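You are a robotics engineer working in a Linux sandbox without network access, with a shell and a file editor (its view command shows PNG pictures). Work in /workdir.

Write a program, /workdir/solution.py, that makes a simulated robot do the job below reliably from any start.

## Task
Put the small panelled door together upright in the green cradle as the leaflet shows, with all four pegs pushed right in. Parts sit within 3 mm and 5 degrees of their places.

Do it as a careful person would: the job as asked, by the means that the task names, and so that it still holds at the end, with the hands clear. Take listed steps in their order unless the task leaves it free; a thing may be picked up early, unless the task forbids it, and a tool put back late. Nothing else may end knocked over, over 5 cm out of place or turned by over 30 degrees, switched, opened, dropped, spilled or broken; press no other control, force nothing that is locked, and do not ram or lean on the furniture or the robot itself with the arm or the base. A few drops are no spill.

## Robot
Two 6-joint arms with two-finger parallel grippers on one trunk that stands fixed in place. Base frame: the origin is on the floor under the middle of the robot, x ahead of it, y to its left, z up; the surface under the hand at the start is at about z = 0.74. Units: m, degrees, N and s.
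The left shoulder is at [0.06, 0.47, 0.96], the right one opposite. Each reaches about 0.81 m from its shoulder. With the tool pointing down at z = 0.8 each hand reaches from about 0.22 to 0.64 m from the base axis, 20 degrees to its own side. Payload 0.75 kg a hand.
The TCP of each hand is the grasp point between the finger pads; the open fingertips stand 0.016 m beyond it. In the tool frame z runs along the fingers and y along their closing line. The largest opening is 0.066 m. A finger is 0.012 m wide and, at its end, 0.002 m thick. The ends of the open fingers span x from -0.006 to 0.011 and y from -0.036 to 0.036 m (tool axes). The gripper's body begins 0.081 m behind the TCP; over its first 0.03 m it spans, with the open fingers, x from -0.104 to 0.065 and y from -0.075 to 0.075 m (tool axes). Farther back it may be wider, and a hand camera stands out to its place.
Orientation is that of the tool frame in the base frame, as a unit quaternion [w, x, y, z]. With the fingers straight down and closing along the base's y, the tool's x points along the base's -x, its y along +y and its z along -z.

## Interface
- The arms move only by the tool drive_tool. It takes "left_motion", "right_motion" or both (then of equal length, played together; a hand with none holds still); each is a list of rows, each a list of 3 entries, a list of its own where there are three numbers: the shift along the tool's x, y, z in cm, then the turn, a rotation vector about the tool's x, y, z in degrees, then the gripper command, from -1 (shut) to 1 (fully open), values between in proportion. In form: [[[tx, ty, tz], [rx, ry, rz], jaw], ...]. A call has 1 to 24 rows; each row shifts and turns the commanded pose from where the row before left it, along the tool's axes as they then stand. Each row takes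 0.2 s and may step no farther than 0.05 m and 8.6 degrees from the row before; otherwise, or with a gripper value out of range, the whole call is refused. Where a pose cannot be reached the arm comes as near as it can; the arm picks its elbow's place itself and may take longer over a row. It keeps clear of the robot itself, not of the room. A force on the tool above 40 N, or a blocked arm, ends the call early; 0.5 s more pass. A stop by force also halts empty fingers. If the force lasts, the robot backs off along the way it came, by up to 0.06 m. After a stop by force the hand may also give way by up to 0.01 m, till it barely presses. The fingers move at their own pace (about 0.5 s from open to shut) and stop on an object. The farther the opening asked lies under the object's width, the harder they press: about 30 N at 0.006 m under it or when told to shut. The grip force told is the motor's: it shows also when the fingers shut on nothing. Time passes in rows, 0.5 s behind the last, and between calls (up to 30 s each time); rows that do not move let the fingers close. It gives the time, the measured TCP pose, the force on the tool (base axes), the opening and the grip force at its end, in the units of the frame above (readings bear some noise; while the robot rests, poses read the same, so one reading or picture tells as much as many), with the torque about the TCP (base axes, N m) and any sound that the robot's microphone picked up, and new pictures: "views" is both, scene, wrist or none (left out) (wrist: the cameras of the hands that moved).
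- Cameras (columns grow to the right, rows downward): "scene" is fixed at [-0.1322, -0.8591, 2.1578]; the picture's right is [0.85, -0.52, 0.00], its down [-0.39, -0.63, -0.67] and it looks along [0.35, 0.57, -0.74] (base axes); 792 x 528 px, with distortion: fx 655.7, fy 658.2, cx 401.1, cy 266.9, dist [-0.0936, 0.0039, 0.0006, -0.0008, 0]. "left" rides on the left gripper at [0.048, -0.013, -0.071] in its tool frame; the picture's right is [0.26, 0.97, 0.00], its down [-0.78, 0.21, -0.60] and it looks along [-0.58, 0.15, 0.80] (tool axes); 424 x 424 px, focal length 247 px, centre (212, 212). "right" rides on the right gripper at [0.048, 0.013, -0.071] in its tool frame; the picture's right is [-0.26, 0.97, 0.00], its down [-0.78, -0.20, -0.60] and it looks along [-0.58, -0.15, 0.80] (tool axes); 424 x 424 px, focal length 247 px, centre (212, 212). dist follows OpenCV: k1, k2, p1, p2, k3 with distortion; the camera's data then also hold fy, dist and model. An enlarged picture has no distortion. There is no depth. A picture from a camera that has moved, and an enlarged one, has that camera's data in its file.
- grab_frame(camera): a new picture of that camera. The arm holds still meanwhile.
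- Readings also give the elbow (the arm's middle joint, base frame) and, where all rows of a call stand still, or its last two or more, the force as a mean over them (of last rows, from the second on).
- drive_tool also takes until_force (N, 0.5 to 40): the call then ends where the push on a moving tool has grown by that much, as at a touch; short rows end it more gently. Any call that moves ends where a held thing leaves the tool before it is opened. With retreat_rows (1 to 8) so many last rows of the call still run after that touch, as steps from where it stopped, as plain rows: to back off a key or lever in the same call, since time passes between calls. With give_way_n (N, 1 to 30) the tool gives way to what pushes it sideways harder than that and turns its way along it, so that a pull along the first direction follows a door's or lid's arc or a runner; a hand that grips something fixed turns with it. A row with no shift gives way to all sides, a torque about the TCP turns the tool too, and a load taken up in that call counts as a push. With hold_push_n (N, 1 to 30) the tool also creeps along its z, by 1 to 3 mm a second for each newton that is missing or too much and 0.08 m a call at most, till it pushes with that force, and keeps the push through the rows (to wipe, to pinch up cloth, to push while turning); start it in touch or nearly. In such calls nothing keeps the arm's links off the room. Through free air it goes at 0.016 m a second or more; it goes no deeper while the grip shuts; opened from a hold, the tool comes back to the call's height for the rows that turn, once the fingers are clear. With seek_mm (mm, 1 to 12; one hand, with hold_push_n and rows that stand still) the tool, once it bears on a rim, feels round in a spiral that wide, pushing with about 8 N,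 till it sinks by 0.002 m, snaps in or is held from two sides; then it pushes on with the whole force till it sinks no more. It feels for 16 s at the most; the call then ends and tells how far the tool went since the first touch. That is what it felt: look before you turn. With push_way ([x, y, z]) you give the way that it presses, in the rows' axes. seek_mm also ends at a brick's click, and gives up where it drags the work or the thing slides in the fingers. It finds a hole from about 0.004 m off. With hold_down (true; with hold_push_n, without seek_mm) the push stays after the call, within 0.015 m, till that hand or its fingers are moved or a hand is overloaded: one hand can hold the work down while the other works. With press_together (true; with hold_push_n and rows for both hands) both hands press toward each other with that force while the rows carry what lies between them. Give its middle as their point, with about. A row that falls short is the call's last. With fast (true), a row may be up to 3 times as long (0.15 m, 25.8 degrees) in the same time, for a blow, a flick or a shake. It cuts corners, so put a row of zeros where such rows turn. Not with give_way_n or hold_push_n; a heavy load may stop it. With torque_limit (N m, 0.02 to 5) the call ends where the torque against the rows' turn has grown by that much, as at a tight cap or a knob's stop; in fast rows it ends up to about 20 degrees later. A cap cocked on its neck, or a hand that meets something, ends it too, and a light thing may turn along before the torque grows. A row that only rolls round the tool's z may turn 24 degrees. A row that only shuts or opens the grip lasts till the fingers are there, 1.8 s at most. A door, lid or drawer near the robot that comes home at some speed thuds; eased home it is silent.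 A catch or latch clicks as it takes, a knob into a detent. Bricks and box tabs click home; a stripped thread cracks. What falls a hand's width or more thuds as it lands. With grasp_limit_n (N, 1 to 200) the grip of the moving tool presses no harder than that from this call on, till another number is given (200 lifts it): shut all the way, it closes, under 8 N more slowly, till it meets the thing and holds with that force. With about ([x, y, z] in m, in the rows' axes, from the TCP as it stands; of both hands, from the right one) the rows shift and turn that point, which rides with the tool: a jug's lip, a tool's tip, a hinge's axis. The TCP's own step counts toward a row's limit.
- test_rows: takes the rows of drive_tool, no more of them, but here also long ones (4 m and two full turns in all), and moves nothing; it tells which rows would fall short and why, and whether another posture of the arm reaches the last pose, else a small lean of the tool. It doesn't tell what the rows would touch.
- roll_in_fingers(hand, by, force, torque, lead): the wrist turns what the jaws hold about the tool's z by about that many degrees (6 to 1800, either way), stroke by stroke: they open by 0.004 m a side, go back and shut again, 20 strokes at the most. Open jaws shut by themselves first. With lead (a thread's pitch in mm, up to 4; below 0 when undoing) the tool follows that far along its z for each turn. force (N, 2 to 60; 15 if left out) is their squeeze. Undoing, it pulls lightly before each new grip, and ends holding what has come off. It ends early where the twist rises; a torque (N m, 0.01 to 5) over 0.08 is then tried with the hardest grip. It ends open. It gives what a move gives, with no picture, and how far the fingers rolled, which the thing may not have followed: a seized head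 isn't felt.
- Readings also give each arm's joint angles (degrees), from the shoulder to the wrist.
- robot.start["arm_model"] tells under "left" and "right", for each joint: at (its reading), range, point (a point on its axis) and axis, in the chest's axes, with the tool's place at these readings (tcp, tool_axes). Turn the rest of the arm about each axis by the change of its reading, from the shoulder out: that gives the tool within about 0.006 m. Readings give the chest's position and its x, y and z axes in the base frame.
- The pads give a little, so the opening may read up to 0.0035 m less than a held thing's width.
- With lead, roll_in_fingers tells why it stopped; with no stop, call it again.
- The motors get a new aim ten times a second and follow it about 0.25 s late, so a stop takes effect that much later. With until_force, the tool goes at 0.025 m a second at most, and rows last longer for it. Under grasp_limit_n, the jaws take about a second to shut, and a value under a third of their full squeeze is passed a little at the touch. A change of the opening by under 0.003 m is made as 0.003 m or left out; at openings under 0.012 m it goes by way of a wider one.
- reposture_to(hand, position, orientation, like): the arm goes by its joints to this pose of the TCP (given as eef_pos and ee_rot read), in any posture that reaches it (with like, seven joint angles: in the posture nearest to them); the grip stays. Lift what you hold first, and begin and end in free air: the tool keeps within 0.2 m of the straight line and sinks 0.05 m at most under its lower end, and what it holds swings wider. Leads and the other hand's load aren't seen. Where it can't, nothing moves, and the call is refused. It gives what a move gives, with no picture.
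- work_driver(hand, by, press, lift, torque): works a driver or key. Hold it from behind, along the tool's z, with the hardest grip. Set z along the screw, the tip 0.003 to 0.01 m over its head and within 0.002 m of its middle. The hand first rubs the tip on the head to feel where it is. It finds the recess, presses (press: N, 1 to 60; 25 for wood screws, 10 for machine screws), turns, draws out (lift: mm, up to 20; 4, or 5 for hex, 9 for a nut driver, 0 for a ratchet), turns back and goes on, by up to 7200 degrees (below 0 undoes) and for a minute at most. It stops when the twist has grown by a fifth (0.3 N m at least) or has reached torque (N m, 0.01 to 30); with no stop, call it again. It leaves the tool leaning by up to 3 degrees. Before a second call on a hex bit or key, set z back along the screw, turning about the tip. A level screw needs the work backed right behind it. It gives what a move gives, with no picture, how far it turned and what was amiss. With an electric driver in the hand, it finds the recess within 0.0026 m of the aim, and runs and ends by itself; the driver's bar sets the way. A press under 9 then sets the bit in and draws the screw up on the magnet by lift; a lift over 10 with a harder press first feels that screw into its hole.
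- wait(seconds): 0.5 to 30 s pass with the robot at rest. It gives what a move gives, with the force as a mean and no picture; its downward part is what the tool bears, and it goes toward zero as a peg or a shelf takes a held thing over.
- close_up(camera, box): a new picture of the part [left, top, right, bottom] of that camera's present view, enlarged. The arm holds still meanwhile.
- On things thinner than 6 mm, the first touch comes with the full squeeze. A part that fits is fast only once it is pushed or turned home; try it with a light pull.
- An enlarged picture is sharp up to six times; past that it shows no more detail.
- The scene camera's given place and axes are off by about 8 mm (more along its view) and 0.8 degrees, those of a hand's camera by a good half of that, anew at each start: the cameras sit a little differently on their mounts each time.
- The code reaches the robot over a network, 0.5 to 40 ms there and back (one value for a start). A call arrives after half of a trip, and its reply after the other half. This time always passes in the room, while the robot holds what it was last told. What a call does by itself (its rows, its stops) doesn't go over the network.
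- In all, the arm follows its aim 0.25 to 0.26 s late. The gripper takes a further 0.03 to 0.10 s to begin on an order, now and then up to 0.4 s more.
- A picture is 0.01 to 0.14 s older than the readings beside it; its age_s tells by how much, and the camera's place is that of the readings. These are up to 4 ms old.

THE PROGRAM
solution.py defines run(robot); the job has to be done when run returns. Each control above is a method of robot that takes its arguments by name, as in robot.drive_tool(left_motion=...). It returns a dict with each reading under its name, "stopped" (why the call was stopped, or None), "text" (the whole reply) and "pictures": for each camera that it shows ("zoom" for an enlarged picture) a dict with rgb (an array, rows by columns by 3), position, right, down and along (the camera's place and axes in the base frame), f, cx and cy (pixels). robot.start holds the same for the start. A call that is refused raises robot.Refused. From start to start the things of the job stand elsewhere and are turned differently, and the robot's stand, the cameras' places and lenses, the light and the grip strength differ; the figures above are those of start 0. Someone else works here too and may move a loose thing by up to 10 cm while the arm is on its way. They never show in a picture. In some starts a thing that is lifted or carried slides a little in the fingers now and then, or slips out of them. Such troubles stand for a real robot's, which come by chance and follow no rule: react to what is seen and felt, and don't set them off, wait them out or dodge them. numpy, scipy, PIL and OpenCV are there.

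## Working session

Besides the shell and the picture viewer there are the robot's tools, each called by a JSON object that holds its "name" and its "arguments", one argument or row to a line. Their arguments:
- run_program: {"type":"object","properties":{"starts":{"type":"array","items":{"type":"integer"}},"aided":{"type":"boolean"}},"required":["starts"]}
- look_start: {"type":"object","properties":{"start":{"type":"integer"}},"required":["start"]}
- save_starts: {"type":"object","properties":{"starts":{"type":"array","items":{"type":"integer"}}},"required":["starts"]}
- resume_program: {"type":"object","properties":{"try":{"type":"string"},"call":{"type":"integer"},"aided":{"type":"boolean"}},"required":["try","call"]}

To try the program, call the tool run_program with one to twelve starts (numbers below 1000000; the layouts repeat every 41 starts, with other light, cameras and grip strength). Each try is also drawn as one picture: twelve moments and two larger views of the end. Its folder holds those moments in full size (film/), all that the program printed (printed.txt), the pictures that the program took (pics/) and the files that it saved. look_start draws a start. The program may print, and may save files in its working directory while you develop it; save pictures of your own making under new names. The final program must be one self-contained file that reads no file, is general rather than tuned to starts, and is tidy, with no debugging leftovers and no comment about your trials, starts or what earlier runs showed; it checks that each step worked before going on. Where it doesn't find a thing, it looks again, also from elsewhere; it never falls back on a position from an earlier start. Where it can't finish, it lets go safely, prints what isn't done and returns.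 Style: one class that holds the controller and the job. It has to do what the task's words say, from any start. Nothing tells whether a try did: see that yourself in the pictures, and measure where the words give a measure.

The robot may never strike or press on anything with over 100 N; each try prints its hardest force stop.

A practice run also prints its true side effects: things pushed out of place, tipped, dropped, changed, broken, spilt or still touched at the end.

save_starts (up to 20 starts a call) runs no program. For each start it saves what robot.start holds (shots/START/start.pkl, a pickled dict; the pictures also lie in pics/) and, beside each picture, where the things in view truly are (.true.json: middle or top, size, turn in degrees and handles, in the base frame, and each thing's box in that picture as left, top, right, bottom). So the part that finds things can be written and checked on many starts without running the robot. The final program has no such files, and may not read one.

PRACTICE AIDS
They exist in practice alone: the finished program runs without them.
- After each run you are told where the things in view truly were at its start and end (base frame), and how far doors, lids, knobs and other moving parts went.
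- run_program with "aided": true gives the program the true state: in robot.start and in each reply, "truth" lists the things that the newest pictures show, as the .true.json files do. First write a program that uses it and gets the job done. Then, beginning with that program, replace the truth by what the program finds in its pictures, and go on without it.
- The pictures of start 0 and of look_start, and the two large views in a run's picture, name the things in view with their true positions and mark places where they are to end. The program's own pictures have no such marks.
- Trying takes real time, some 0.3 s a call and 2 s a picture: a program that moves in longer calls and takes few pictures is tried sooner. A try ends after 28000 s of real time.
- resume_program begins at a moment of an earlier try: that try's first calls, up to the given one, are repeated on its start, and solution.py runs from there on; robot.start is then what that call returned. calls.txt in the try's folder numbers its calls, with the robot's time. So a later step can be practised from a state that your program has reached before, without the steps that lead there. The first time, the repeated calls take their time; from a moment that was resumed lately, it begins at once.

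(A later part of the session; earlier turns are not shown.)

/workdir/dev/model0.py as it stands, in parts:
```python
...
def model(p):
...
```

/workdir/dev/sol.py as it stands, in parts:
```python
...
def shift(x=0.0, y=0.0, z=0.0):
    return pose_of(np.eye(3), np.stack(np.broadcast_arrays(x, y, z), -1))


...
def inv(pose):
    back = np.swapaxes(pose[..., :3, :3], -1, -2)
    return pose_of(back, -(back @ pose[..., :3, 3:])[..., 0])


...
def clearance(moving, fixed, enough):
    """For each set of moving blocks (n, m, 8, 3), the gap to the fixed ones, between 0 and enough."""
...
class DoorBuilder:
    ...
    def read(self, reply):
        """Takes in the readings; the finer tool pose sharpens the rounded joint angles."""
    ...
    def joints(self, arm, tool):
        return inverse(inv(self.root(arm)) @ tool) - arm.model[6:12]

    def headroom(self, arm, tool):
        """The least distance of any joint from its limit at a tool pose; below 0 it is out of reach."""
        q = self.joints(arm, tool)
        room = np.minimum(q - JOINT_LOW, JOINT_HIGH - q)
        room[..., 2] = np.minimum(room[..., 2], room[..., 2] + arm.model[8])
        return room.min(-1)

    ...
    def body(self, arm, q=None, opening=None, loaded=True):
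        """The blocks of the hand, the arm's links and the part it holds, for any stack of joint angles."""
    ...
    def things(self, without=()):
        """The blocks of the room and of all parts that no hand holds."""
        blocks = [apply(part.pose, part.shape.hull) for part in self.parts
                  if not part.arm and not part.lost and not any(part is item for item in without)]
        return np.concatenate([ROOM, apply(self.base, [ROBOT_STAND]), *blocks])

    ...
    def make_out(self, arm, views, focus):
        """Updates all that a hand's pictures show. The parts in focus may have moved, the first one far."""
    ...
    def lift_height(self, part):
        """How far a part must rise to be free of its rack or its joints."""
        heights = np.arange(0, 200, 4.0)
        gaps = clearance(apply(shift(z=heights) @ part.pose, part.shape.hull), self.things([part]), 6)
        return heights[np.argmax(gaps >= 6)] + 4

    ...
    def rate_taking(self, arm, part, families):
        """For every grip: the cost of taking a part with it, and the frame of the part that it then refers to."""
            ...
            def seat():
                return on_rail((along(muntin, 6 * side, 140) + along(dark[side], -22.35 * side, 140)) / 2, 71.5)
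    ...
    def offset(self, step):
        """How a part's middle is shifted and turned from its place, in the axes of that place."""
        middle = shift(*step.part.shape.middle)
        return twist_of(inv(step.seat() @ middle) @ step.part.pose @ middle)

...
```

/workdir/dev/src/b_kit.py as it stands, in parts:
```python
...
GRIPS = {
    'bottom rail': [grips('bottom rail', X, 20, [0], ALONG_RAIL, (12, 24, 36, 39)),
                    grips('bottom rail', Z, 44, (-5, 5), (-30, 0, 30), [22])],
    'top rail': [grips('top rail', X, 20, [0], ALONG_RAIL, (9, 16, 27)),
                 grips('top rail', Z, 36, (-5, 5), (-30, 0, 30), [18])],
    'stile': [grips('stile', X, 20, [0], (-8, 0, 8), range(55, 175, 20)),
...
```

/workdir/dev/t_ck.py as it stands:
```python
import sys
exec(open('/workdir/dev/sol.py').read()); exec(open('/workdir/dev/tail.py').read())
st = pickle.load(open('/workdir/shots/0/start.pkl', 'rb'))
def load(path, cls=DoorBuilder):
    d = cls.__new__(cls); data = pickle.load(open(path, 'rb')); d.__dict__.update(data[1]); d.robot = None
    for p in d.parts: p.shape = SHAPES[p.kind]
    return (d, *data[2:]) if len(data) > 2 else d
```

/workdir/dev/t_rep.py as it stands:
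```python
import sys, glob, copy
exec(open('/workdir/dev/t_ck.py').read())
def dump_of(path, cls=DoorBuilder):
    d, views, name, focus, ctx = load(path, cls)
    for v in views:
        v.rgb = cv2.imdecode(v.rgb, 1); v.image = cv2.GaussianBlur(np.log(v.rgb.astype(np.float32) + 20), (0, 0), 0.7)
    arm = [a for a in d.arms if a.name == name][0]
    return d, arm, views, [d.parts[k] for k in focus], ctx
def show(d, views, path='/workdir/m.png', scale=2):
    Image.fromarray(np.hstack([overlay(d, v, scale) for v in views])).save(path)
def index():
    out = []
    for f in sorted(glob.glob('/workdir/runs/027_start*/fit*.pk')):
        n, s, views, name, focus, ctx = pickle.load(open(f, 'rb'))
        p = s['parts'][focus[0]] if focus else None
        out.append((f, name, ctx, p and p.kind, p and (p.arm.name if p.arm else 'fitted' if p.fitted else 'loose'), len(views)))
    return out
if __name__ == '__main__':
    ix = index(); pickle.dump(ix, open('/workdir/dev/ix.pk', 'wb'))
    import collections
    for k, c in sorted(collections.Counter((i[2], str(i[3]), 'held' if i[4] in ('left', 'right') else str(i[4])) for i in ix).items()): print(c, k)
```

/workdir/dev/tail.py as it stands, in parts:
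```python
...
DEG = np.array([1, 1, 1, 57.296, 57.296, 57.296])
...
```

View /workdir/m.png

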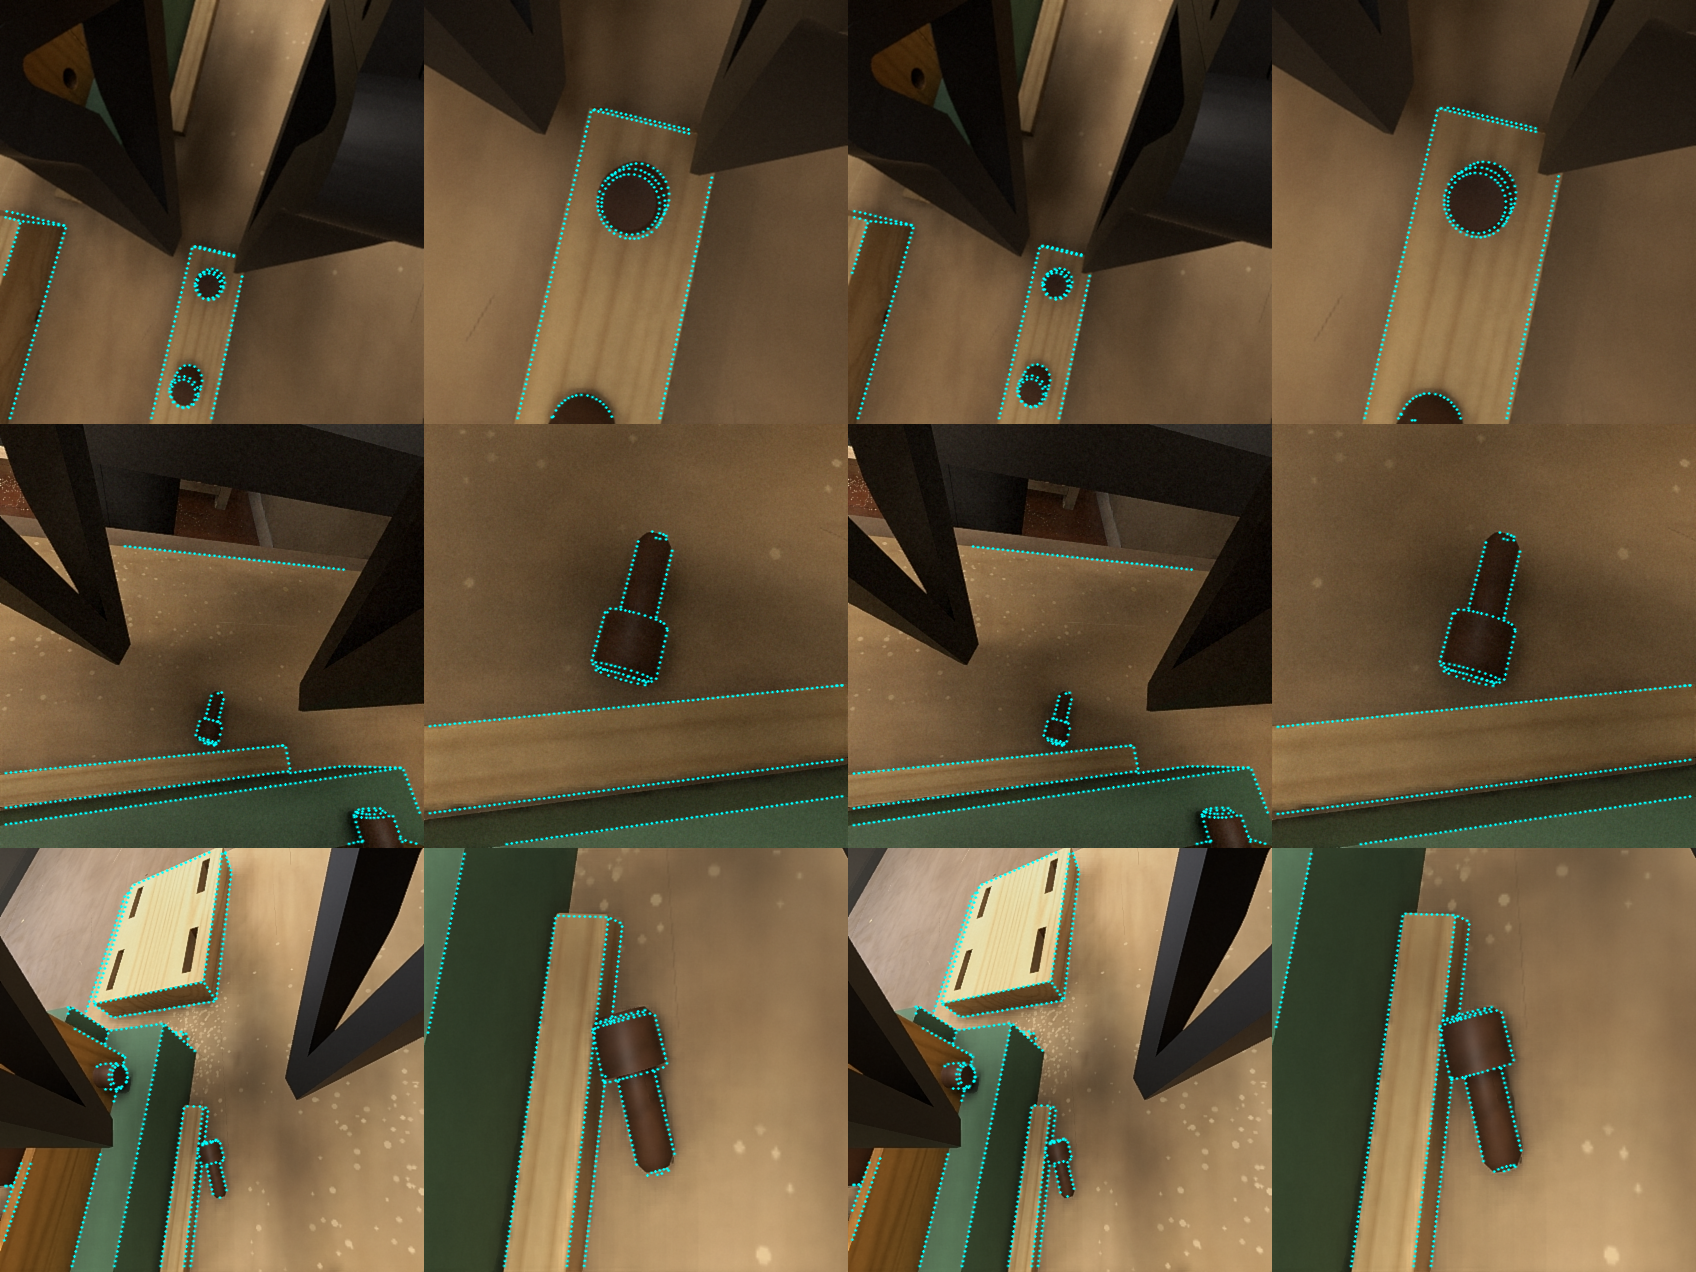

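```bash
cd /workdir/dev; grep -h "plan .* peg" ../runs/027_start*/log.txt | cut -d']' -f2- | cut -c1-170 | sort | head -40; grep -h "plan bottom" ../runs/027_start*/log.txt | cut -c1-200; grep -h "lowered" -B3 ../runs/027_start13/log.txt | sed -n 1,40p | cut -c1-200
```

```text
 plan left lower peg  cost 9.2 lift 0 dt=2.0 [('left', 14.0, array([ 0.,  2., 25.]), array([ 0.  ,  0.61, -0.79]))] None
 plan left lower peg  cost 9.2 lift 0 dt=2.2 [('left', 14.0, array([-1., -1., 24.]), array([-0.43, -0.43, -0.79]))] None
 plan left lower peg  cost 9.3 lift 0 dt=1.6 [('left', 14.0, array([-1., -1., 25.]), array([-0.43, -0.43, -0.79]))] None
 plan left lower peg  cost 9.3 lift 0 dt=1.8 [('left', 14.0, array([-1., -2., 24.]), array([-0.23, -0.56, -0.79]))] None
 plan left lower peg  cost 9.3 lift 0 dt=2.0 [('left', 14.0, array([-1., -1., 24.]), array([-0.43, -0.43, -0.79]))] None
 plan left lower peg  cost 9.3 lift 0 dt=2.3 [('left', 14.0, array([-1., -1., 24.]), array([-0.43, -0.43, -0.79]))] None
 plan left lower peg engaged cost 8.4 lift 0 dt=0.9 [('left', 14.0, array([ 0., -0., 25.]), array([-0.56,  0.23, -0.79]))] None
 plan left upper peg  cost 3.0 lift 0 dt=0.9 [('left', 14.0, array([-2.,  1., 26.]), array([-0.87, -0.  , -0.49]))] None
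 plan left upper peg  cost 41.0 lift None dt=0.7 [('left', 14.0, array([-3., -3., 17.]), array([-0.02, -0.04, -1.  ]))] None
 plan left upper peg  cost 7.7 lift 0 dt=0.9 [('left', 14.0, array([ 0., -0., 22.]), array([ 0., -0., -1.]))] None
 plan left upper peg  cost 7.7 lift 0 dt=1.0 [('left', 14.0, array([-0.,  0., 22.]), array([-0.,  0., -1.]))] None
 plan left upper peg  cost 7.7 lift 0 dt=1.3 [('left', 14.0, array([ 0.,  0., 22.]), array([ 0.,  0., -1.]))] None
 plan left upper peg  cost 7.9 lift 0 dt=1.1 [('left', 14.0, array([ 0.,  0., 22.]), array([-0.,  0., -1.]))] None
 plan left upper peg  cost 8.9 lift 0 dt=0.9 [('left', 14.0, array([-2.,  1., 25.]), array([-0.65,  0.27, -0.71]))] None
 plan left upper peg  cost 8.9 lift 0 dt=1.0 [('left', 14.0, array([ 0.,  0., 24.]), array([-0.46,  0.19, -0.87]))] None
 plan right lower peg  cost 10.1 lift 0 dt=1.7 [('left', 14.0, array([-0., -0., 24.]), array([ 0.23,  0.56, -0.79]))] None
 plan right lower peg  cost 10.2 lift 0 dt=2.3 [('left', 14.0, array([ 0.,  0., 24.]), array([ 0.27,  0.65, -0.71]))] None
 plan right lower peg  cost 10.5 lift 0 dt=0.8 [('left', 14.0, array([ 2., -1., 24.]), array([-0.73,  0.3 , -0.61]))] None
 plan right lower peg  cost 41.0 lift None dt=0.5 [('left', 14.0, array([-2., -1., 20.]), array([-0.52, -0.22, -0.82]))] None
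 plan right lower peg  cost 9.2 lift 0 dt=2.3 [('left', 14.0, array([ 0.,  2., 24.]), array([ 0.  ,  0.5 , -0.87]))] None
 plan right lower peg  cost 9.6 lift 0 dt=1.9 [('left', 14.0, array([ 1.,  2., 24.]), array([ 0.23,  0.56, -0.79]))] None
 plan right lower peg  cost 9.7 lift 0 dt=1.6 [('left', 14.0, array([ 1.,  2., 25.]), array([ 0.23,  0.56, -0.79]))] None
 plan right lower peg  cost 9.8 lift 0 dt=1.8 [('left', 14.0, array([ 0.,  0., 24.]), array([-0.23, -0.56, -0.79]))] None
 plan right upper peg  cost 41.1 lift None dt=0.5 [('left', 14.0, array([-1.,  1., 19.]), array([-0.06,  0.02, -1.  ]))] None
 plan right upper peg  cost 41.1 lift None dt=1.5 [('left', 14.0, array([ 1., -0., 16.]), array([-0.04, -0.07, -1.  ]))] None
 plan right upper peg  cost 46.8 lift None dt=1.1 [('left', 14.0, array([ 2., -0., 22.]), array([-0.92,  0.  ,  0.38]))] None
 plan right upper peg  cost 47.1 lift None dt=1.3 [('left', 14.0, array([ 2., -0., 22.]), array([-0.99,  0.  ,  0.13]))] None
 plan right upper peg  cost 47.4 lift None dt=0.7 [('left', 14.0, array([ 2.,  1., 22.]), array([-0.89, -0.37,  0.26]))] None
 plan right upper peg  cost 47.6 lift None dt=0.5 [('right', 14.0, array([ 1.,  1., 22.]), array([-0.68, -0.68, -0.26]))] None
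 plan right upper peg  cost 48.0 lift None dt=0.6 [('left', 14.0, array([ 2.,  1., 22.]), array([-0.92, -0.38, -0.  ]))] None
 plan right upper peg  cost 7.7 lift 0 dt=1.1 [('left', 14.0, array([ 0.,  0., 22.]), array([-0.,  0., -1.]))] None
 plan right upper peg  cost 8.0 lift 0 dt=1.4 [('left', 14.0, array([ 0., -0., 22.]), array([ 0.12, -0.05, -0.99]))] None
 plan right upper peg  cost 8.0 lift 0 dt=2.0 [('left', 14.0, array([ 0., -0., 22.]), array([ 0.12, -0.05, -0.99]))] None
 plan right upper peg  cost 8.1 lift 0 dt=1.8 [('left', 14.0, array([ 0., -0., 22.]), array([ 0.12, -0.05, -0.99]))] None
 plan right upper peg  cost 8.2 lift 0 dt=1.9 [('right', 14.0, array([ 2., -0., 22.]), array([-0.,  0., -1.]))] None
 plan right upper peg  cost 8.5 lift 0 dt=1.3 [('left', 14.0, array([ 0.,  0., 22.]), array([ 0.24, -0.1 , -0.97]))] None
 plan right upper peg  cost 8.5 lift 0 dt=1.5 [('left', 14.0, array([ 0.,  0., 22.]), array([ 0.24, -0.1 , -0.97]))] None
[46 t=143 r=1817] plan bottom rail  cost 6.1 lift 21 dt=31.7 [('left', 20.0, array([ 0.,  0., 24.]), array([ 0.  , -0.61, -0.79]))] None
[45 t=141 r=223] plan bottom rail  cost 5.6 lift 21 dt=1.9 [('left', 20.0, array([ 0., 15., 24.]), array([ 0.  , -0.5 , -0.87]))] None
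[45 t=141 r=1823] plan bottom rail  cost 4.7 lift 21 dt=2.1 [('left', 20.0, array([ 0.,  0., 24.]), array([ 0.  , -0.38, -0.92]))] None
[44 t=167 r=1839] plan bottom rail  cost 6.3 lift 21 dt=1.2 [('left', 20.0, array([ 0., 15., 24.]), array([ 0.  , -0.61, -0.79]))] None
[46 t=142 r=205] plan bottom rail  cost 5.3 lift 21 dt=1.7 [('left', 20.0, array([ 0.,  0., 24.]), array([ 0.  , -0.5 , -0.87]))] None
[101 t=320 r=2056] plan bottom rail  cost 16.6 lift 6 dt=1.4 [('left', 20.0, array([ 0., 30., 39.]), array([ 0.  , -0.5 , -0.87]))] None
[47 t=150 r=228] plan bottom rail  cost 4.4 lift 21 dt=1.6 [('left', 20.0, array([ 0.,  0., 24.]), array([ 0.  , -0.13, -0.99]))] None
[43 t=136 r=204] plan bottom rail  cost 5.4 lift 21 dt=1.6 [('left', 20.0, array([ 0.,  0., 24.]), array([ 0.  , -0.5 , -0.87]))] None
[46 t=142 r=212] plan bottom rail  cost 5.2 lift 21 dt=1.7 [('left', 20.0, array([ 0.,  0., 24.]), array([ 0.  , -0.5 , -0.87]))] None
[108 t=346 r=2100] plan bottom rail engaged cost 10.1 lift 6 dt=1.2 [('left', 20.0, array([-0.,  0., 39.]), array([-0.  , -0.61, -0.79]))] None
[147 t=472 r=2184]     press [ 0.15  1.5  -1.67  0.1  -0.08  0.23] F [-0.3 -1.6  0.8] w 35.6
[148 t=475 r=2188]     press [-0.07 -0.29 -3.87 -0.24 -0.05  0.16] F [ 1.3 -0.5  1.5] w 35.6
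[149 t=480 r=2194]     press [-0.18 -0.64 -3.71 -0.38 -0.08 -0.07] F [-4.4 -6.1  2.1] w 35.6
[151 t=485 r=2200]     lowered [-0.1  -0.82  0.52 -0.12  0.03 -0.17] F [-0.6 -1.1 -1. ] w 35.6
--
[183 t=584 r=2305]     press [ 0.71 -0.14 -2.12 -0.12 -0.19 -0.09] F [ 1.7 -1.1  1.9] w 35.3
[184 t=587 r=2308]     press [ 0.83  0.47 -3.38 -0.01 -0.25 -0.15] F [ 0.9 -0.5  1. ] w 35.3
[185 t=592 r=2313]     press [ 0.16  1.22 -2.68  0.01 -0.11 -0.19] F [ 1.6 -0.2  1.9] w 35.3
[187 t=597 r=2318]     lowered [ 0.49  0.87  0.54 -0.23  0.02  0.1 ] F [-0.4  0.6 -0.6] w 35.3
--
[222 t=728 r=2453]     hover [-2.06  0.1   0.79  0.   -0.06 -0.04] F [ 1.  -0.9 -0.4] w 12.6
[223 t=732 r=2457]     press [ 2.24 -0.27 -0.65 -0.1   0.21 -0.18] F [-5.   6.7  2.4] w 12.6
[224 t=734 r=2459]     press [ 2.25 -0.09 -0.34 -0.1   0.17 -0.21] F [-5.   6.4  2.9] w 12.6
[227 t=742 r=2468]     lowered [ 1.06 -0.42 -0.04 -0.13  0.06  0.32] F [-3.7  5.1  0.4] w 12.6
--
[259 t=864 r=2601]     hover [-2.11 -0.26  0.27  0.1  -0.12 -0.12] F [-2.6  2.8 -0.3] w 12.6
[260 t=866 r=2603]     press [ 3.04  0.4  -0.24  0.15  0.19  0.08] F [-4.7  5.   2.6] w 12.6
[261 t=869 r=2607]     press [ 4.13  0.34 -0.51  0.    0.01  0.27] F [-4.9  6.7  1.8] w 12.6
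[264 t=876 r=2616]     lowered [-0.97  0.19 -1.   -0.07  0.33  0.44] F [-5.1  3.1 -0.4] w 12.6
[266 t=876 r=2627] look right True q=0.79 n=2 dt=3.1 cam [-0.04 -0.22 -0.12  0.01  0.01  0.03] weak {'peg14': 0.47} 
        focus None [ 0.01 -0.   -0.02  0.   -0.01 -0.01] sd [0.78 1.19 0.8  0.62 0.39 1.62]
[270 t=898 r=2651]     lowered [-1.01  0.12 -0.81  0.09  0.37  0.43] F [-7.7  1.3  3.2] w 12.6
[272 t=898 r=2655] look right True q=0.84 n=1 dt=1.0 cam [-0.55 -0.02 -0.03 -0.01 -0.05  0.05] weak {'peg14': 0.52} 
        focus None [ 0.  0. -0.  0. -0.  0.] sd [0.78 1.2  0.81 0.62 0.39 1.62]
[276 t=914 r=2673]     lowered [-0.67  0.38 -0.41  0.31  0.48  0.87] F [-13.3   7.1   8.2] w 12.6
--
[295 t=982 r=2743] take left peg support 0.6830357142780915 opening 13.0 [ 0.16 -0.    0.37 -0.   -0.   -0.  ]
[298 t=989 r=2765] look right True q=0.79 n=2 dt=3.3 cam [ 0.11  0.08  0.41 -0.09  0.06  0.01] weak {} 
        focus 0.85 [-0.69  0.03 -0.36 -0.13  0.94 -0.4 ] sd [0.33 0.54 0.2  0.68 0.62 0.67]
[302 t=1012 r=2791]     lowered [ 0.2  -0.58  0.   -0.27  0.1   0.27] F [-3.8  1.4  2.5] w 12.6
--
        focus 0.88 [ 0.33 -1.    0.38 -0.18 -0.16 -0.11] sd [0.23 0.31 0.25 0.21 0.16 0.14]
[340 t=1138 r=2913]     hover [ 0.35 -0.31  3.58 -0.22 -0.08 -0.03] F [-0.8  1.2 -1.1] w 29.2
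[341 t=1141 r=2915]     press [ 0.75  0.04 -1.75 -0.13 -0.15 -0.05] F [ 1.4 -1.9  2.2] w 29.2
[344 t=1149 r=2924]     lowered [ 1.61  1.17 -0.13  0.27 -0.23  0.32] F [ 1.3 -2.6 -0.3] w 29.2
--
[650 t=2046 r=3912] look right True q=0.65 n=3 dt=2.7 cam [-1.77  5.4   2.53  1.54  0.53  0.03] weak {'board0': 0.5}
[654 t=2072 r=3930]     hover [-0.49 -0.29  5.46  0.19 -0.17  0.24] F [-2.9 -1.9 -2.2] w 19.4
[655 t=2075 r=3933]     press [ 1.32  0.85 -2.85  0.4  -0.2  -0.08] F [11.1  7.3  4.2] w 19.4
[658 t=2082 r=3942]     lowered [-1.31  0.13  4.09  0.48 -0.47 -0.17] F [-2.7 -1.3 -1.5] w 19.4
```

```bash
cd /workdir/dev; ls ../runs/027_start7 | grep -v "^fit\|^L0\|^ck_"; grep -h " panels " ../runs/02[57]*/log.txt | cut -d']' -f2- | sort | uniq -c; cat t_off.py; for s in 4 7 11 13 14 17; do python3 t_off.py ../runs/027_start$s 5 7 8 9 10 2>&1 | cut -c1-200; done | head -120
```

```text
calls.txt
film
film.png
log.txt
pics
printed.txt
solution.py
      6  panels [7, 10, 8, 9]
      2  panels [7, 10, 9, 8]
exec(open('/workdir/dev/t_ck.py').read())
np.set_printoptions(precision=1, suppress=True, linewidth=220)
run = sys.argv[1]
for k in map(int, sys.argv[2:]):
    d = load(f'/workdir/runs/{run}/ck_{k}.pk'); steps = d.steps([d.parts[n] for n in d.order]); c = d.parts[1]
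    print('after', k, 'cradle', twist_of(c.pose) * DEG)
    for s in steps[:k + 1]:
        p = s.part; m = shift(*p.shape.middle); J = np.zeros((6, 90)); J[:, p.slots] = adjoint(inv(m)); J[:, c.slots] = -adjoint(inv(p.pose @ m) @ c.pose)
        print(f'   {s.name:18s} off', d.offset(s) * DEG, 'in cradle', apply(inv(c.pose) @ p.pose, p.shape.middle), 'sd', np.sqrt(np.diag(J @ d.spread @ J.T)) * DEG, '' if d.is_within(s, HOME) else 'AWAY')
after 5 cradle [ 1.3 -0.3 -0.1  0.  -0.  -0.1]
   bottom rail        off [-0.1 -0.1 -0.   0.  -0.4  0.1] in cradle [-0.1 -0.1 58.1] sd [0.1 0.2 0.1 0.  0.2 0.1] 
   right stile        off [ 0.2  0.6 -0.  -0.1  0.1 -0.1] in cradle [  -0.  -107.6  141. ] sd [0.5 0.2 0.1 0.1 0.3 0.3] 
   left stile         off [ 0.   0.3 -0.1 -0.5 -0.3 -0.2] in cradle [ -0.1 107.3 140.9] sd [0.6 0.8 0.1 0.4 0.4 0.4] 
   right lower peg    off [-0.1 -0.2  0.1 -0.9 -1.   0.2] in cradle [  -7.  -107.6   58. ] sd [1.  1.  0.9 1.8 1.8 0. ] 
   left lower peg     off [-0.3  0.1  0.9 -0.8 -4.   0.6] in cradle [ -7.6 106.6  57.5] sd [0.5 0.8 0.5 1.2 1.1 0. ] 
   muntin             off [ 0.2 -0.1 -0.   0.  -0.   0.5] in cradle [  0.2  -0.5 144.5] sd [0.3 0.3 0.1 0.2 0.3 0.2] 
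after 7 cradle [ 1.  -0.6 -0.1  0.  -0.  -0.1]
   bottom rail        off [ 0.1 -0.4 -0.   0.   0.3  0.1] in cradle [ 0.1 -0.4 58.1] sd [0.1 0.3 0.  0.  0.2 0.1] 
   right stile        off [-0.4 -0.5 -0.   0.1 -0.3  0.1] in cradle [   0.6 -106.8  141. ] sd [0.8 0.8 0.1 0.4 0.4 0.6] 
   left stile         off [ 0.7  0.4 -0.1 -0.1  0.2 -0.4] in cradle [  0.6 107.1 140.9] sd [0.1 0.4 0.1 0.2 0.1 0.1] 
   right lower peg    off [-0.1 -0.4  0.2 -1.  -2.2  0.1] in cradle [  -7.1 -107.3   58. ] sd [0.9 0.9 0.8 1.6 1.6 0. ] 
   left lower peg     off [-0.2 -0.5  0.7 -1.3 -3.4  1.1] in cradle [ -7.4 106.5  57.8] sd [0.2 0.6 0.1 0.3 0.4 0. ] 
   muntin             off [ 0.4 -0.8  0.   0.1  0.1  0.5] in cradle [  0.5  -0.8 144.6] sd [0.2 0.3 0.1 0.1 0.1 0.1] 
   right dark panel   off [-0.   0.1 -0.  -0.1  0.2 -0. ] in cradle [  0.1 -75.2 144.5] sd [0.5 0.6 0.1 0.3 0.3 0.9] 
   left dark panel    off [ 1.   0.7 -0.  -0.1  0.2  0.4] in cradle [  1.   76.1 144.5] sd [0.3 0.4 0.1 0.3 0.2 0.8] 
after 8 cradle [ 1.2 -0.8 -0.1  0.  -0.  -0.1]
   bottom rail        off [-0.1  0.  -0.   0.   0.1 -0. ] in cradle [-0.1  0.1 58.1] sd [0.1 0.3 0.1 0.  0.2 0.1] 
   right stile        off [-0.7  0.1 -0.  -0.1 -0.1 -0.5] in cradle [   0.6 -107.   141. ] sd [0.4 0.4 0.1 0.2 0.2 0.4] 
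   left stile         off [ 1.   1.  -0.1 -0.6  0.2  0. ] in cradle [  0.8 108.  140.9] sd [0.3 0.5 0.1 0.2 0.1 0.4] 
   right lower peg    off [-0.8  0.3  0.7 -0.9 -2.6  0.2] in cradle [  -7.3 -106.5   57.3] sd [0.5 0.3 0.3 0.8 0.8 0. ] 
   left lower peg     off [-0.6 -0.4  1.3 -0.9 -1.3  0.6] in cradle [ -7.8 106.7  57.4] sd [0.5 0.9 0.4 1.3 1.4 0. ] 
   muntin             off [ 0.5 -0.8  0.1 -0.2  0.3 -1.2] in cradle [  0.4  -0.5 144.7] sd [0.1 0.3 0.1 0.1 0.1 0.2] 
   right dark panel   off [ 0.7 -0.  -0.1 -0.1  0.2 -0.9] in cradle [  0.6 -75.3 144.5] sd [0.4 0.5 0.1 0.2 0.2 0.7] 
   left dark panel    off [ 0.7  0.6 -0.2  0.2  0.2  0.1] in cradle [  0.6  76.3 144.3] sd [0.3 0.5 0.1 0.2 0.2 0.7] 
   right light panel  off [ 0.8  0.2 -0.  -0.1  0.2  0.3] in cradle [  0.7 -29.4 144.5] sd [0.4 0.6 0.1 0.2 0.2 0.4] 
after 9 cradle [ 1.2 -1.1 -0.1  0.  -0.   0. ]
   bottom rail        off [-0.2  0.  -0.   0.   0.3  0. ] in cradle [-0.2  0.  58.1] sd [0.1 0.3 0.1 0.  0.2 0.1] 
   right stile        off [-0.6 -0.1 -0.   0.  -0.2  0.1] in cradle [   0.3 -106.9  141. ] sd [0.5 0.3 0.1 0.1 0.3 0.7] 
   left stile         off [ 1.6  1.4 -0.1 -0.6  0.5 -0.1] in cradle [  1.2 108.4 140.9] sd [0.3 0.5 0.1 0.2 0.2 0.3] 
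   right lower peg    off [-0.2 -0.4  0.  -0.5 -0.8  0.1] in cradle [  -7.  -107.3   57.9] sd [1.  1.  0.9 1.8 1.8 0. ] 
   left lower peg     off [-0.8 -0.4  0.7 -0.8 -1.4  0.6] in cradle [ -7.2 107.2  57.3] sd [0.5 0.7 0.4 1.1 1.  0. ] 
   muntin             off [ 0.4 -2.4  0.1  0.1  0.   0.8] in cradle [  0.1  -2.  144.8] sd [0.2 0.3 0.1 0.1 0.2 0.4] AWAY
   right dark panel   off [ 0.4 -0.2 -0.1 -0.2  0.  -0.1] in cradle [  0.1 -75.5 144.5] sd [0.5 0.3 0.1 0.2 0.3 0.8] 
   left dark panel    off [ 0.7 -0.3 -0.2  0.1  0.2  0.2] in cradle [  0.4  75.9 144.4] sd [0.3 0.4 0.1 0.2 0.2 0.6] 
   right light panel  off [ 0.4 -0.3 -0.1 -0.2 -0.   0. ] in cradle [  0.2 -30.7 144.5] sd [0.5 0.3 0.1 0.2 0.3 0.6] 
   left light panel   off [ 1.1  0.1 -0.  -0.1  0.2 -0.1] in cradle [  0.8  28.8 144.5] sd [0.5 0.7 0.1 0.3 0.2 1. ] 
after 10 cradle [ 1.  -0.6 -0.1  0.  -0.   0. ]
   bottom rail        off [-0.3 -0.3  0.   0.  -0.1  0. ] in cradle [-0.2 -0.2 58.1] sd [0.1 0.2 0.1 0.  0.1 0.1] 
   right stile        off [-0.  -0.1  0.1 -0.4 -0.  -0.3] in cradle [  -0.1 -107.1  141.1] sd [0.2 0.3 0.1 0.1 0.1 0.1] 
   left stile         off [ 0.7 -0.1  0.1  0.  -0.  -0.4] in cradle [  0.5 106.7 141.1] sd [0.1 0.5 0.2 0.1 0.1 0.1] 
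   right lower peg    off [-0.2 -0.6 -0.  -0.1  0.1  0.5] in cradle [  -7.1 -107.1   58. ] sd [1.  1.  0.9 1.8 1.8 0. ] 
   left lower peg     off [-0.3 -0.1  1.7  1.6 -0.3  1.2] in cradle [ -8.2 106.6  57.9] sd [0.6 0.7 0.1 0.6 0.6 0. ] 
   muntin             off [ 0.4 -2.   0.1 -0.   0.   0.6] in cradle [  0.2  -2.  144.7] sd [0.1 0.3 0.1 0.2 0.1 0.2] 
   right dark panel   off [ 0.  -0.7 -0.1 -0.1 -0.   0. ] in cradle [ -0.1 -75.8 144.5] sd [0.7 0.9 0.1 0.3 0.4 0.9] 
   left dark panel    off [ 0.1  0.  -0.1  0.1 -0.  -0.2] in cradle [ -0.2  75.1 144.5] sd [0.7 0.9 0.1 0.3 0.4 0.9] 
   right light panel  off [ 0.1  0.5 -0.   0.   0.   0. ] in cradle [ -0.1 -30.1 144.5] sd [0.7 0.9 0.1 0.3 0.4 0.9] 
   left light panel   off [-0.1 -0.2 -0.1  0.1 -0.1  0.2] in cradle [ -0.3  28.2 144.5] sd [0.8 0.9 0.1 0.3 0.4 0.9] 
   top rail           off [ 0.3 -0.8  0.4 -0.   0.1 -0. ] in cradle [  0.5  -1.3 228.5] sd [0.2 0.3 0.2 0.1 0.1 0.1] 
after 5 cradle [ 0.9 -0.2 -0.1  0.   0.  -0.1]
   bottom rail        off [-0.1  0.1  0.   0.  -0.   0.1] in cradle [-0.1  0.1 58.1] sd [0.1 0.2 0.1 0.  0.2 0.1] 
   right stile        off [-0.3  0.5 -0.  -0.2 -0.  -0.4] in cradle [   0.2 -107.4  141. ] sd [0.4 0.2 0.1 0.2 0.3 0.3] 
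   left stile         off [ 0.3 -0.1 -0.  -0.1 -0.1 -0.2] in cradle [  0. 107. 141.] sd [0.4 0.7 0.1 0.4 0.3 0.3] 
   right lower peg    off [ 0.1 -0.2  0.8  0.7  2.3  0.1] in cradle [  -7.6 -107.3   58.2] sd [0.6 0.3 0.5 0.9 0.9 0. ] 
   left lower peg     off [-0.2  0.   0.6 -0.4 -3.3 -0.1] in cradle [ -7.3 106.8  57.8] sd [0.4 0.7 0.3 1.1 1.  0. ] 
   muntin             off [ 0.1 -1.  -0.1 -0.1  0.1 -0.2] in cradle [ -0.1  -1.1 144.5] sd [0.3 0.3 0.1 0.3 0.2 0.2] 
after 7 cradle [ 1.2 -0.4 -0.1  0.   0.  -0.1]
   bottom rail        off [-0.  -0.1 -0.   0.   0.   0. ] in cradle [-0.  -0.1 58.1] sd [0.2 0.3 0.  0.  0.2 0.1] 
   right stile        off [-0.1  0.  -0.1 -0.  -0.1  0.1] in cradle [   0.2 -107.1  140.9] sd [0.7 0.3 0.1 0.1 0.4 0.6] 
   left stile         off [-0.1 -0.3  0.   0.3 -0.2 -0.7] in cradle [ -0.2 106.6 141. ] sd [0.4 0.5 0.1 0.2 0.2 0.2] 
   right lower peg    off [-0.4 -0.1  0.2  0.3 -1.  -0.1] in cradle [  -7.1 -107.2   57.5] sd [0.8 0.8 0.7 1.5 1.4 0. ] 
   left lower peg     off [-0.3 -1.2  0.2  3.1 -0.8  0.4] in cradle [ -7.2 105.9  57.7] sd [0.2 0.7 0.5 1.  0.9 0. ] 
   muntin             off [-0.2 -1.5  0.   0.  -0.1 -0.4] in cradle [ -0.3  -1.6 144.6] sd [0.2 0.3 0.1 0.1 0.2 0.3] 
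   right dark panel   off [ 0.  -0.2 -0.1 -0.1  0.1  0.5] in cradle [  0.  -75.6 144.5] sd [0.3 0.3 0.1 0.2 0.2 0.7] 
   left dark panel    off [ 0.6  0.8 -0.  -0.1  0.2  0.1] in cradle [  0.5  76.1 144.5] sd [0.4 0.5 0.1 0.3 0.3 0.9] 
after 8 cradle [ 1.1 -0.4 -0.1  0.   0.  -0.1]
   bottom rail        off [ 0.  -0.1 -0.   0.   0.2  0. ] in cradle [ 0.  -0.1 58. ] sd [0.1 0.2 0.1 0.  0.2 0.1] 
   right stile        off [-0.4 -0.1 -0.1 -0.1 -0.2  0.3] in cradle [   0.4 -106.9  140.9] sd [0.2 0.5 0.1 0.2 0.2 0.2] 
   left stile         off [ 0.1  0.3 -0.  -0.1  0.1 -0. ] in cradle [  0.1 107.2 141. ] sd [0.7 0.8 0.1 0.4 0.3 0.6] 
   right lower peg    off [-0.9 -0.4  0.5  0.7  0.1 -0. ] in cradle [  -7.4 -107.2   57.1] sd [0.4 0.6 0.2 0.8 0.7 0. ] 
   left lower peg     off [-0.  -0.6  0.5  0.1 -0.   0. ] in cradle [ -7.6 106.5  58. ] sd [1.  0.9 0.8 1.7 1.7 0. ] 
   muntin             off [ 0.5  0.2  0.1 -0.   0.1  0.2] in cradle [  0.4   0.4 144.7] sd [0.2 0.2 0.1 0.1 0.1 0.1] 
   right dark panel   off [-0.4 -0.2 -0.1 -0.1 -0.  -0. ] in cradle [ -0.4 -75.4 144.4] sd [0.4 0.5 0.1 0.2 0.3 0.6] 
   left dark panel    off [ 0.3  0.4 -0.1 -0.1 -0.   0.1] in cradle [  0.3  76.  144.4] sd [0.5 0.3 0.1 0.2 0.3 0.7] 
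   right light panel  off [0.1 0.1 0.  0.  0.  0.1] in cradle [  0.1 -29.2 144.5] sd [0.6 0.9 0.1 0.3 0.4 1. ] 
after 9 cradle [ 1.  -0.1 -0.1  0.   0.  -0.2]
   bottom rail        off [ 0.  -0.3  0.   0.   0.3  0. ] in cradle [ 0.  -0.3 58.1] sd [0.1 0.1 0.  0.  0.2 0.1] 
   right stile        off [-0.4 -0.2 -0.1 -0.2 -0.2  0.6] in cradle [   0.3 -107.1  141. ] sd [0.3 0.9 0.1 0.4 0.2 0.2] 
   left stile         off [ 0.9 -0.5 -0.  -0.   0.2  0.2] in cradle [  0.7 106.2 141. ] sd [0.2 0.2 0.1 0.2 0.2 0.2] 
   right lower peg    off [-0.9 -0.6  0.6  0.8 -0.7  0. ] in cradle [  -7.6 -107.6   57.2] sd [0.4 0.8 0.2 0.8 1.  0. ] 
   left lower peg     off [-1.   0.3  1.3 -2.  -0.1  0.1] in cradle [ -7.9 106.4  57. ] sd [0.5 0.4 0.3 1.1 1.3 0. ] 
   muntin             off [ 0.4 -0.4  0.1 -0.2  0.2  0. ] in cradle [  0.3  -0.8 144.6] sd [0.1 0.2 0.1 0.1 0.1 0.1] 
   right dark panel   off [ 0.2 -0.1 -0.  -0.1  0.2  0.1] in cradle [  0.1 -75.4 144.5] sd [0.4 0.8 0.1 0.3 0.3 0.8] 
   left dark panel    off [ 0.6  0.5 -0.1  0.1  0.2  0.2] in cradle [  0.4  75.1 144.4] sd [0.4 0.5 0.1 0.2 0.3 0.7] 
   right light panel  off [-0.1  0.3  0.   0.   0.1 -0.4] in cradle [ -0.2 -29.4 144.5] sd [0.4 0.8 0.1 0.3 0.2 0.7] 
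   left light panel   off [ 0.  -0.1  0.  -0.   0.1 -0. ] in cradle [ -0.1  28.9 144.5] sd [0.6 0.9 0.1 0.3 0.3 1. ] 
after 10 cradle [ 0.8 -0.2 -0.   0.   0.  -0.2]
   bottom rail        off [-0.2 -0.2  0.   0.   0.1  0.2] in cradle [-0.2 -0.1 58.1] sd [0.1 0.2 0.1 0.  0.2 0.1] 
   right stile        off [ 0.2  0.2 -0.  -0.3 -0.2 -0.4] in cradle [  -0.  -107.3  141. ] sd [0.2 0.2 0.1 0.1 0.1 0.1] 
   left stile         off [ 1.3  0.4 -0.  -0.1 -0.  -2. ] in cradle [  0.7 107.3 141. ] sd [0.1 0.7 0.2 0.1 0.1 0.1] 
   right lower peg    off [-0.3 -0.   0.   0.3 -0.2  0.2] in cradle [  -7.4 -106.8   57.8] sd [1.  1.  0.9 1.8 1.8 0. ] 
   left lower peg     off [ 0.  -1.2  2.   4.3 -2.5 -0. ] in cradle [ -8.3 106.3  58.1] sd [0.5 0.7 0.1 0.6 0.6 0. ] AWAY
   muntin             off [ 0.4 -0.4  0.1 -0.2  0.  -0.2] in cradle [  0.1  -0.3 144.7] sd [0.1 0.3 0.1 0.2 0.1 0.2] 
   right dark panel   off [-0.1 -0.6 -0.   0.  -0.  -0.3] in cradle [ -0.1 -75.9 144.5] sd [0.6 0.8 0.1 0.3 0.4 0.8] 
   left dark panel    off [ 0.5 -0.7 -0.   0.1  0.   0.3] in cradle [ -0.1  74.9 144.4] sd [0.7 0.9 0.1 0.3 0.4 0.8] 
   right light panel  off [ 0.2  0.2 -0.  -0.   0.2  0.3] in cradle [  0.1 -29.6 144.5] sd [0.7 0.9 0.1 0.3 0.4 0.8] 
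   left light panel   off [ 0.3 -0.3 -0.  -0.1  0.  -0.1] in cradle [ -0.   28.9 144.5] sd [0.7 0.9 0.1 0.3 0.4 0.8] 
   top rail           off [-0.2  0.5  0.   0.   0.2  0. ] in cradle [  0.3   0.3 228.1] sd [0.2 0.3 0.2 0.  0.1 0. ] 
after 5 cradle [ 1.1 -0.5 -0.   0.  -0.   0.2]
   bottom rail        off [-0.2  0.1 -0.   0.   0.1  0. ] in cradle [-0.2  0.1 58. ] sd [0.1 0.3 0.1 0.  0.2 0.1] 
   right stile        off [-0.5  0.6 -0.  -0.1 -0.   0.2] in cradle [   0.3 -107.5  141. ] sd [0.6 0.5 0.1 0.3 0.4 0.6] 
   left stile         off [ 0.5  0.1  0.  -0.1  0.1 -0.3] in cradle [  0.3 107.3 141. ] sd [0.4 0.7 0.1 0.4 0.2 0.3] 
   right lower peg    off [-0.  -0.1  0.1 -0.8 -1.5 -0. ] in cradle [  -6.8 -107.4   58. ] sd [1.  1.  0.9 1.8 1.8 0. ] 
   left lower peg     off [-1.   0.5  0.6  1.2 -0.3 -0.1] in cradle [ -7.4 107.6  57.1] sd [0.4 0.7 0.3 1.1 1.  0. ] 
   muntin             off [ 0.6 -0.7 -0.  -0.   0.2 -0. ] in cradle [  0.4  -0.8 144.5] sd [0.3 0.4 0.1 0.3 0.2 0.2] 
after 7 cradle [ 1.1 -0.6 -0.1  0.   0.   0.1]
   bottom rail        off [-0.1  0.2 -0.   0.   0.1 -0.1] in cradle [-0.1  0.2 58. ] sd [0.1 0.3 0.  0.  0.2 0.1] 
   right stile        off [-0.3  0.2 -0.1 -0.  -0.1  0.2] in cradle [   0.1 -107.   140.9] sd [0.7 0.7 0.1 0.3 0.4 0.6] 
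   left stile         off [ 0.2 -0.1 -0.   0.1  0.1 -0.3] in cradle [  0.2 107.1 141. ] sd [0.2 0.5 0.1 0.2 0.1 0.2] 
   right lower peg    off [-0.2  0.5  0.4 -0.4 -2.5 -0.2] in cradle [  -7.4 -106.5   57.8] sd [0.8 0.8 0.7 1.5 1.5 0. ] 
   left lower peg     off [-0.4 -0.   0.6 -0.8 -3.2  0.2] in cradle [ -7.5 107.2  57.6] sd [0.2 0.6 0.1 0.4 0.4 0. ] 
   muntin             off [ 0.2 -1.6  0.1  0.2  0.1 -0.2] in cradle [  0.1  -1.5 144.7] sd [0.2 0.3 0.1 0.1 0.1 0.2] 
   right dark panel   off [-0.3 -0.1 -0.1 -0.  -0.   0.1] in cradle [ -0.5 -75.5 144.5] sd [0.6 0.7 0.1 0.2 0.3 0.9] 
   left dark panel    off [ 0.2 -0.  -0.   0.   0.2  0.3] in cradle [  0.2  75.6 144.5] sd [0.5 1.  0.1 0.3 0.2 1. ] 
after 8 cradle [ 1.1 -0.5 -0.1  0.   0.   0.2]
   bottom rail        off [-0.2  0.3 -0.   0.   0.2 -0.1] in cradle [-0.2  0.3 58. ] sd [0.1 0.1 0.1 0.  0.2 0.1] 
   right stile        off [-0.7  0.4 -0.1 -0.1 -0.1  0.4] in cradle [   0.2 -107.1  141. ] sd [0.3 0.3 0.1 0.2 0.2 0.2] 
   left stile         off [ 0.5  0.2 -0.  -0.   0.1 -0.3] in cradle [  0.3 107.5 141. ] sd [0.3 0.8 0.1 0.4 0.2 0.2] 
   right lower peg    off [-0.6  0.1  1.1 -1.9 -2.  -0.1] in cradle [  -8.  -106.9   57.4] sd [0.4 0.3 0.3 0.8 0.8 0. ] 
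   left lower peg     off [-0.6 -0.2  0.7 -0.6 -1.   0.1] in cradle [ -7.5 107.3  57.4] sd [0.4 0.8 0.2 0.9 0.9 0. ] 
```

```bash
cd /workdir/dev; sed -n 35,64p ../runs/027_start3/log.txt | cut -c1-210 | grep -v "look\|focus"; cat > r5.py <<'EOF'
exec(open('/workdir/dev/t_rep.py').read().split("if __name__")[0])
d, arm, views, focus, _ = dump_of('/workdir/runs/027_start3/fit0093.pk'); d.make_out(arm, views, focus); p = focus[0]
steps = d.steps([d.parts[n] for n in d.order]); print(d.offset(steps[0]) * DEG, d.lift_height(p))
for arm in d.arms:
    c, _ = d.rate_taking(arm, p, GRIPS[p.kind]); print(np.isfinite(c).sum(), c.min())
    f = GRIPS[p.kind][0]; tools = p.pose @ f.tools
    print('reach', (d.headroom(arm, tools) > 1).sum(), (d.headroom(arm, shift(z=d.lift_height(p)) @ tools) > 1).sum(), len(tools))
    ok = d.headroom(arm, tools) > 1
    g = clearance(d.body(arm, d.joints(arm, tools[ok]), 30, False)[:, :-1], d.things([p]), 8); print((g > .8).sum())
EOF
python3 r5.py
```

```text
[84 t=246 r=1969] SETBACK bottom rail 0 the bottom rail did not settle in its place | offset [-1.38  0.14  7.31 -0.04 12.48  0.08]
[89 t=268 r=1995] SETBACK bottom rail 1 no hand can get a grip on the bottom rail | offset [-1.61 -0.16  7.45 -0.05 12.17 -0.02]
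[93 t=287 r=2013] SETBACK bottom rail 2 no hand can get a grip on the bottom rail | offset [-1.6  -0.16  7.45 -0.05 12.14 -0.03]
[97 t=298 r=2037] SETBACK bottom rail 3 no hand can get a grip on the bottom rail | offset [-1.6  -0.16  7.46 -0.04 12.14 -0.03]
[101 t=320 r=2056] plan bottom rail  cost 16.6 lift 6 dt=1.4 [('left', 20.0, array([ 0., 30., 39.]), array([ 0.  , -0.5 , -0.87]))] None
[111 t=359 r=2084] take left bottom rail support 0.9691167387246171 opening 19.400000000000002 [ 0.38 -0.    0.11  0.    0.3  -0.  ]
[126 t=422 r=2167]     hover [-5.21 -2.9   1.87  0.03  0.38 -0.29] F [-1.4  0.  -1.9] w 19.4
[127 t=425 r=2171]     press [-4.6  -3.61  0.22 -0.23  0.46 -0.18] F [-10.9   5.8   3. ] w 19.4
[128 t=430 r=2176]     sweep [-3.39 -5.13 -0.7  -0.59  0.45  0.14] F [-8.7  4.1  2.8] w 19.5
[129 t=435 r=2181]     sweep [-3.56 -4.04 -3.8  -0.42  0.32 -0.3 ] F [-0.2 -1.4  2.8] w 19.5
[131 t=440 r=2188]     lowered [-2.94 -2.94  0.06 -0.12  0.49 -0.06] F [ 3.7 -4.6  0.1] w 19.5
[139 t=456 r=2224] SETBACK bottom rail 4 the bottom rail did not settle in its place | offset [-0.07 -2.98  4.42 -2.04  0.05  0.08]
[-1.6  -0.16  7.45 -0.05 12.14 -0.03] 36.0
0 inf
reach 74 65 1110
2
0 inf
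reach 28 29 1110
0
```

```bash
cd /workdir/dev; sed -n 50,64p ../runs/027_start3/log.txt | cut -c1-210; ls ../runs/027_start3/ | grep fit | tail -8;  cat > r5.py <<'EOF'
exec(open('/workdir/dev/t_rep.py').read().split("if __name__")[0])
for n in sys.argv[1:]:
    d, arm, views, focus, _ = dump_of(f'/workdir/runs/027_start3/fit{n}.pk'); d.make_out(arm, views, focus); p = focus[0]
    steps = d.steps([d.parts[n] for n in d.order]); a = d.arms[0]; print(d.offset(steps[0]) * DEG, a.q, a.aim, a.model[6:12])
    if a.part: print('goal', d.joints(a, steps[0].seat() @ shift(0.5, 0, 11) @ inv(a.grip)), d.headroom(a, steps[0].seat() @ shift(0.5, 0, 11) @ inv(a.grip)))
EOF
python3 r5.py 0118 0122 0134
```

```text
[111 t=359 r=2084] take left bottom rail support 0.9691167387246171 opening 19.400000000000002 [ 0.38 -0.    0.11  0.    0.3  -0.  ]
[118 t=375 r=2121] look right True q=0.77 n=3 dt=6.6 cam [ 0.3   0.13 -0.02 -0.02 -0.   -0.04] weak {'bottom rail2': 0.51} 
        focus 0.51 [-1.81  1.06  0.14  0.32  1.37  1.18] sd [0.16 0.21 0.09 0.04 0.23 0.04]
[122 t=402 r=2148] look right True q=0.77 n=3 dt=4.4 cam [ 0.24  0.02  0.1  -0.02  0.01 -0.03] weak {} 
        focus 0.57 [-1.19 -0.57  0.05 -0.01 -0.12  0.39] sd [0.14 0.17 0.09 0.03 0.16 0.04]
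[126 t=422 r=2167]     hover [-5.21 -2.9   1.87  0.03  0.38 -0.29] F [-1.4  0.  -1.9] w 19.4
[127 t=425 r=2171]     press [-4.6  -3.61  0.22 -0.23  0.46 -0.18] F [-10.9   5.8   3. ] w 19.4
[128 t=430 r=2176]     sweep [-3.39 -5.13 -0.7  -0.59  0.45  0.14] F [-8.7  4.1  2.8] w 19.5
[129 t=435 r=2181]     sweep [-3.56 -4.04 -3.8  -0.42  0.32 -0.3 ] F [-0.2 -1.4  2.8] w 19.5
[131 t=440 r=2188]     lowered [-2.94 -2.94  0.06 -0.12  0.49 -0.06] F [ 3.7 -4.6  0.1] w 19.5
[134 t=440 r=2200] look right True q=0.76 n=3 dt=5.7 cam [ 0.3   0.27 -0.01 -0.    0.   -0.03] weak {'stile5': 0.53} 
        focus 0.6 [ 0.03 -0.27  0.78 -0.66  0.46  2.11] sd [0.18 0.22 0.08 0.03 0.16 0.05]
[139 t=456 r=2224] look right True q=0.87 n=3 dt=5.3 cam [ 0.1  -0.04 -0.03 -0.02  0.04 -0.02] weak {} 
        focus 0.85 [ 0.01 -3.07  4.42 -2.04  0.05  0.09] sd [0.14 0.18 0.07 0.02 0.12 0.04]
[139 t=456 r=2224] SETBACK bottom rail 4 the bottom rail did not settle in its place | offset [-0.07 -2.98  4.42 -2.04  0.05  0.08]
fit0093.pk
fit0097.pk
fit0101.pk
fit0104.pk
fit0118.pk
fit0122.pk
fit0134.pk
fit0139.pk
[-29.65   0.65  39.47   0.39   1.33   1.31] [-35.42  41.55  64.36 -30.45  58.05  65.57] [-35.37  39.88  63.92 -30.87  57.96  65.76] [-0.46  0.55 -0.08  1.63  0.31  0.45]
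goal [-33.65  49.05  56.05 -30.83  58.98  68.76] 17.950788155008205
[-4.98  0.22 22.91  0.34 -0.23  0.13] [-33.92  47.39  56.71 -30.14  59.91  68.06] [-33.83  45.9   55.81 -30.76  59.79  67.94] [-0.46  0.55 -0.08  1.63  0.31  0.45]
goal [-33.46  49.53  55.14 -30.88  59.74  69.05] 17.47434962736878
[-2.94 -3.07  6.84 -0.79  0.94  2.11] [-33.75  49.96  55.33 -31.33  59.43  69.1 ] [-33.23  48.34  54.62 -31.32  59.13  69.51] [-0.46  0.55 -0.08  1.63  0.31  0.45]
goal [-33.45  50.66  52.79 -30.16  61.72  70.31] 16.341420382831835
```

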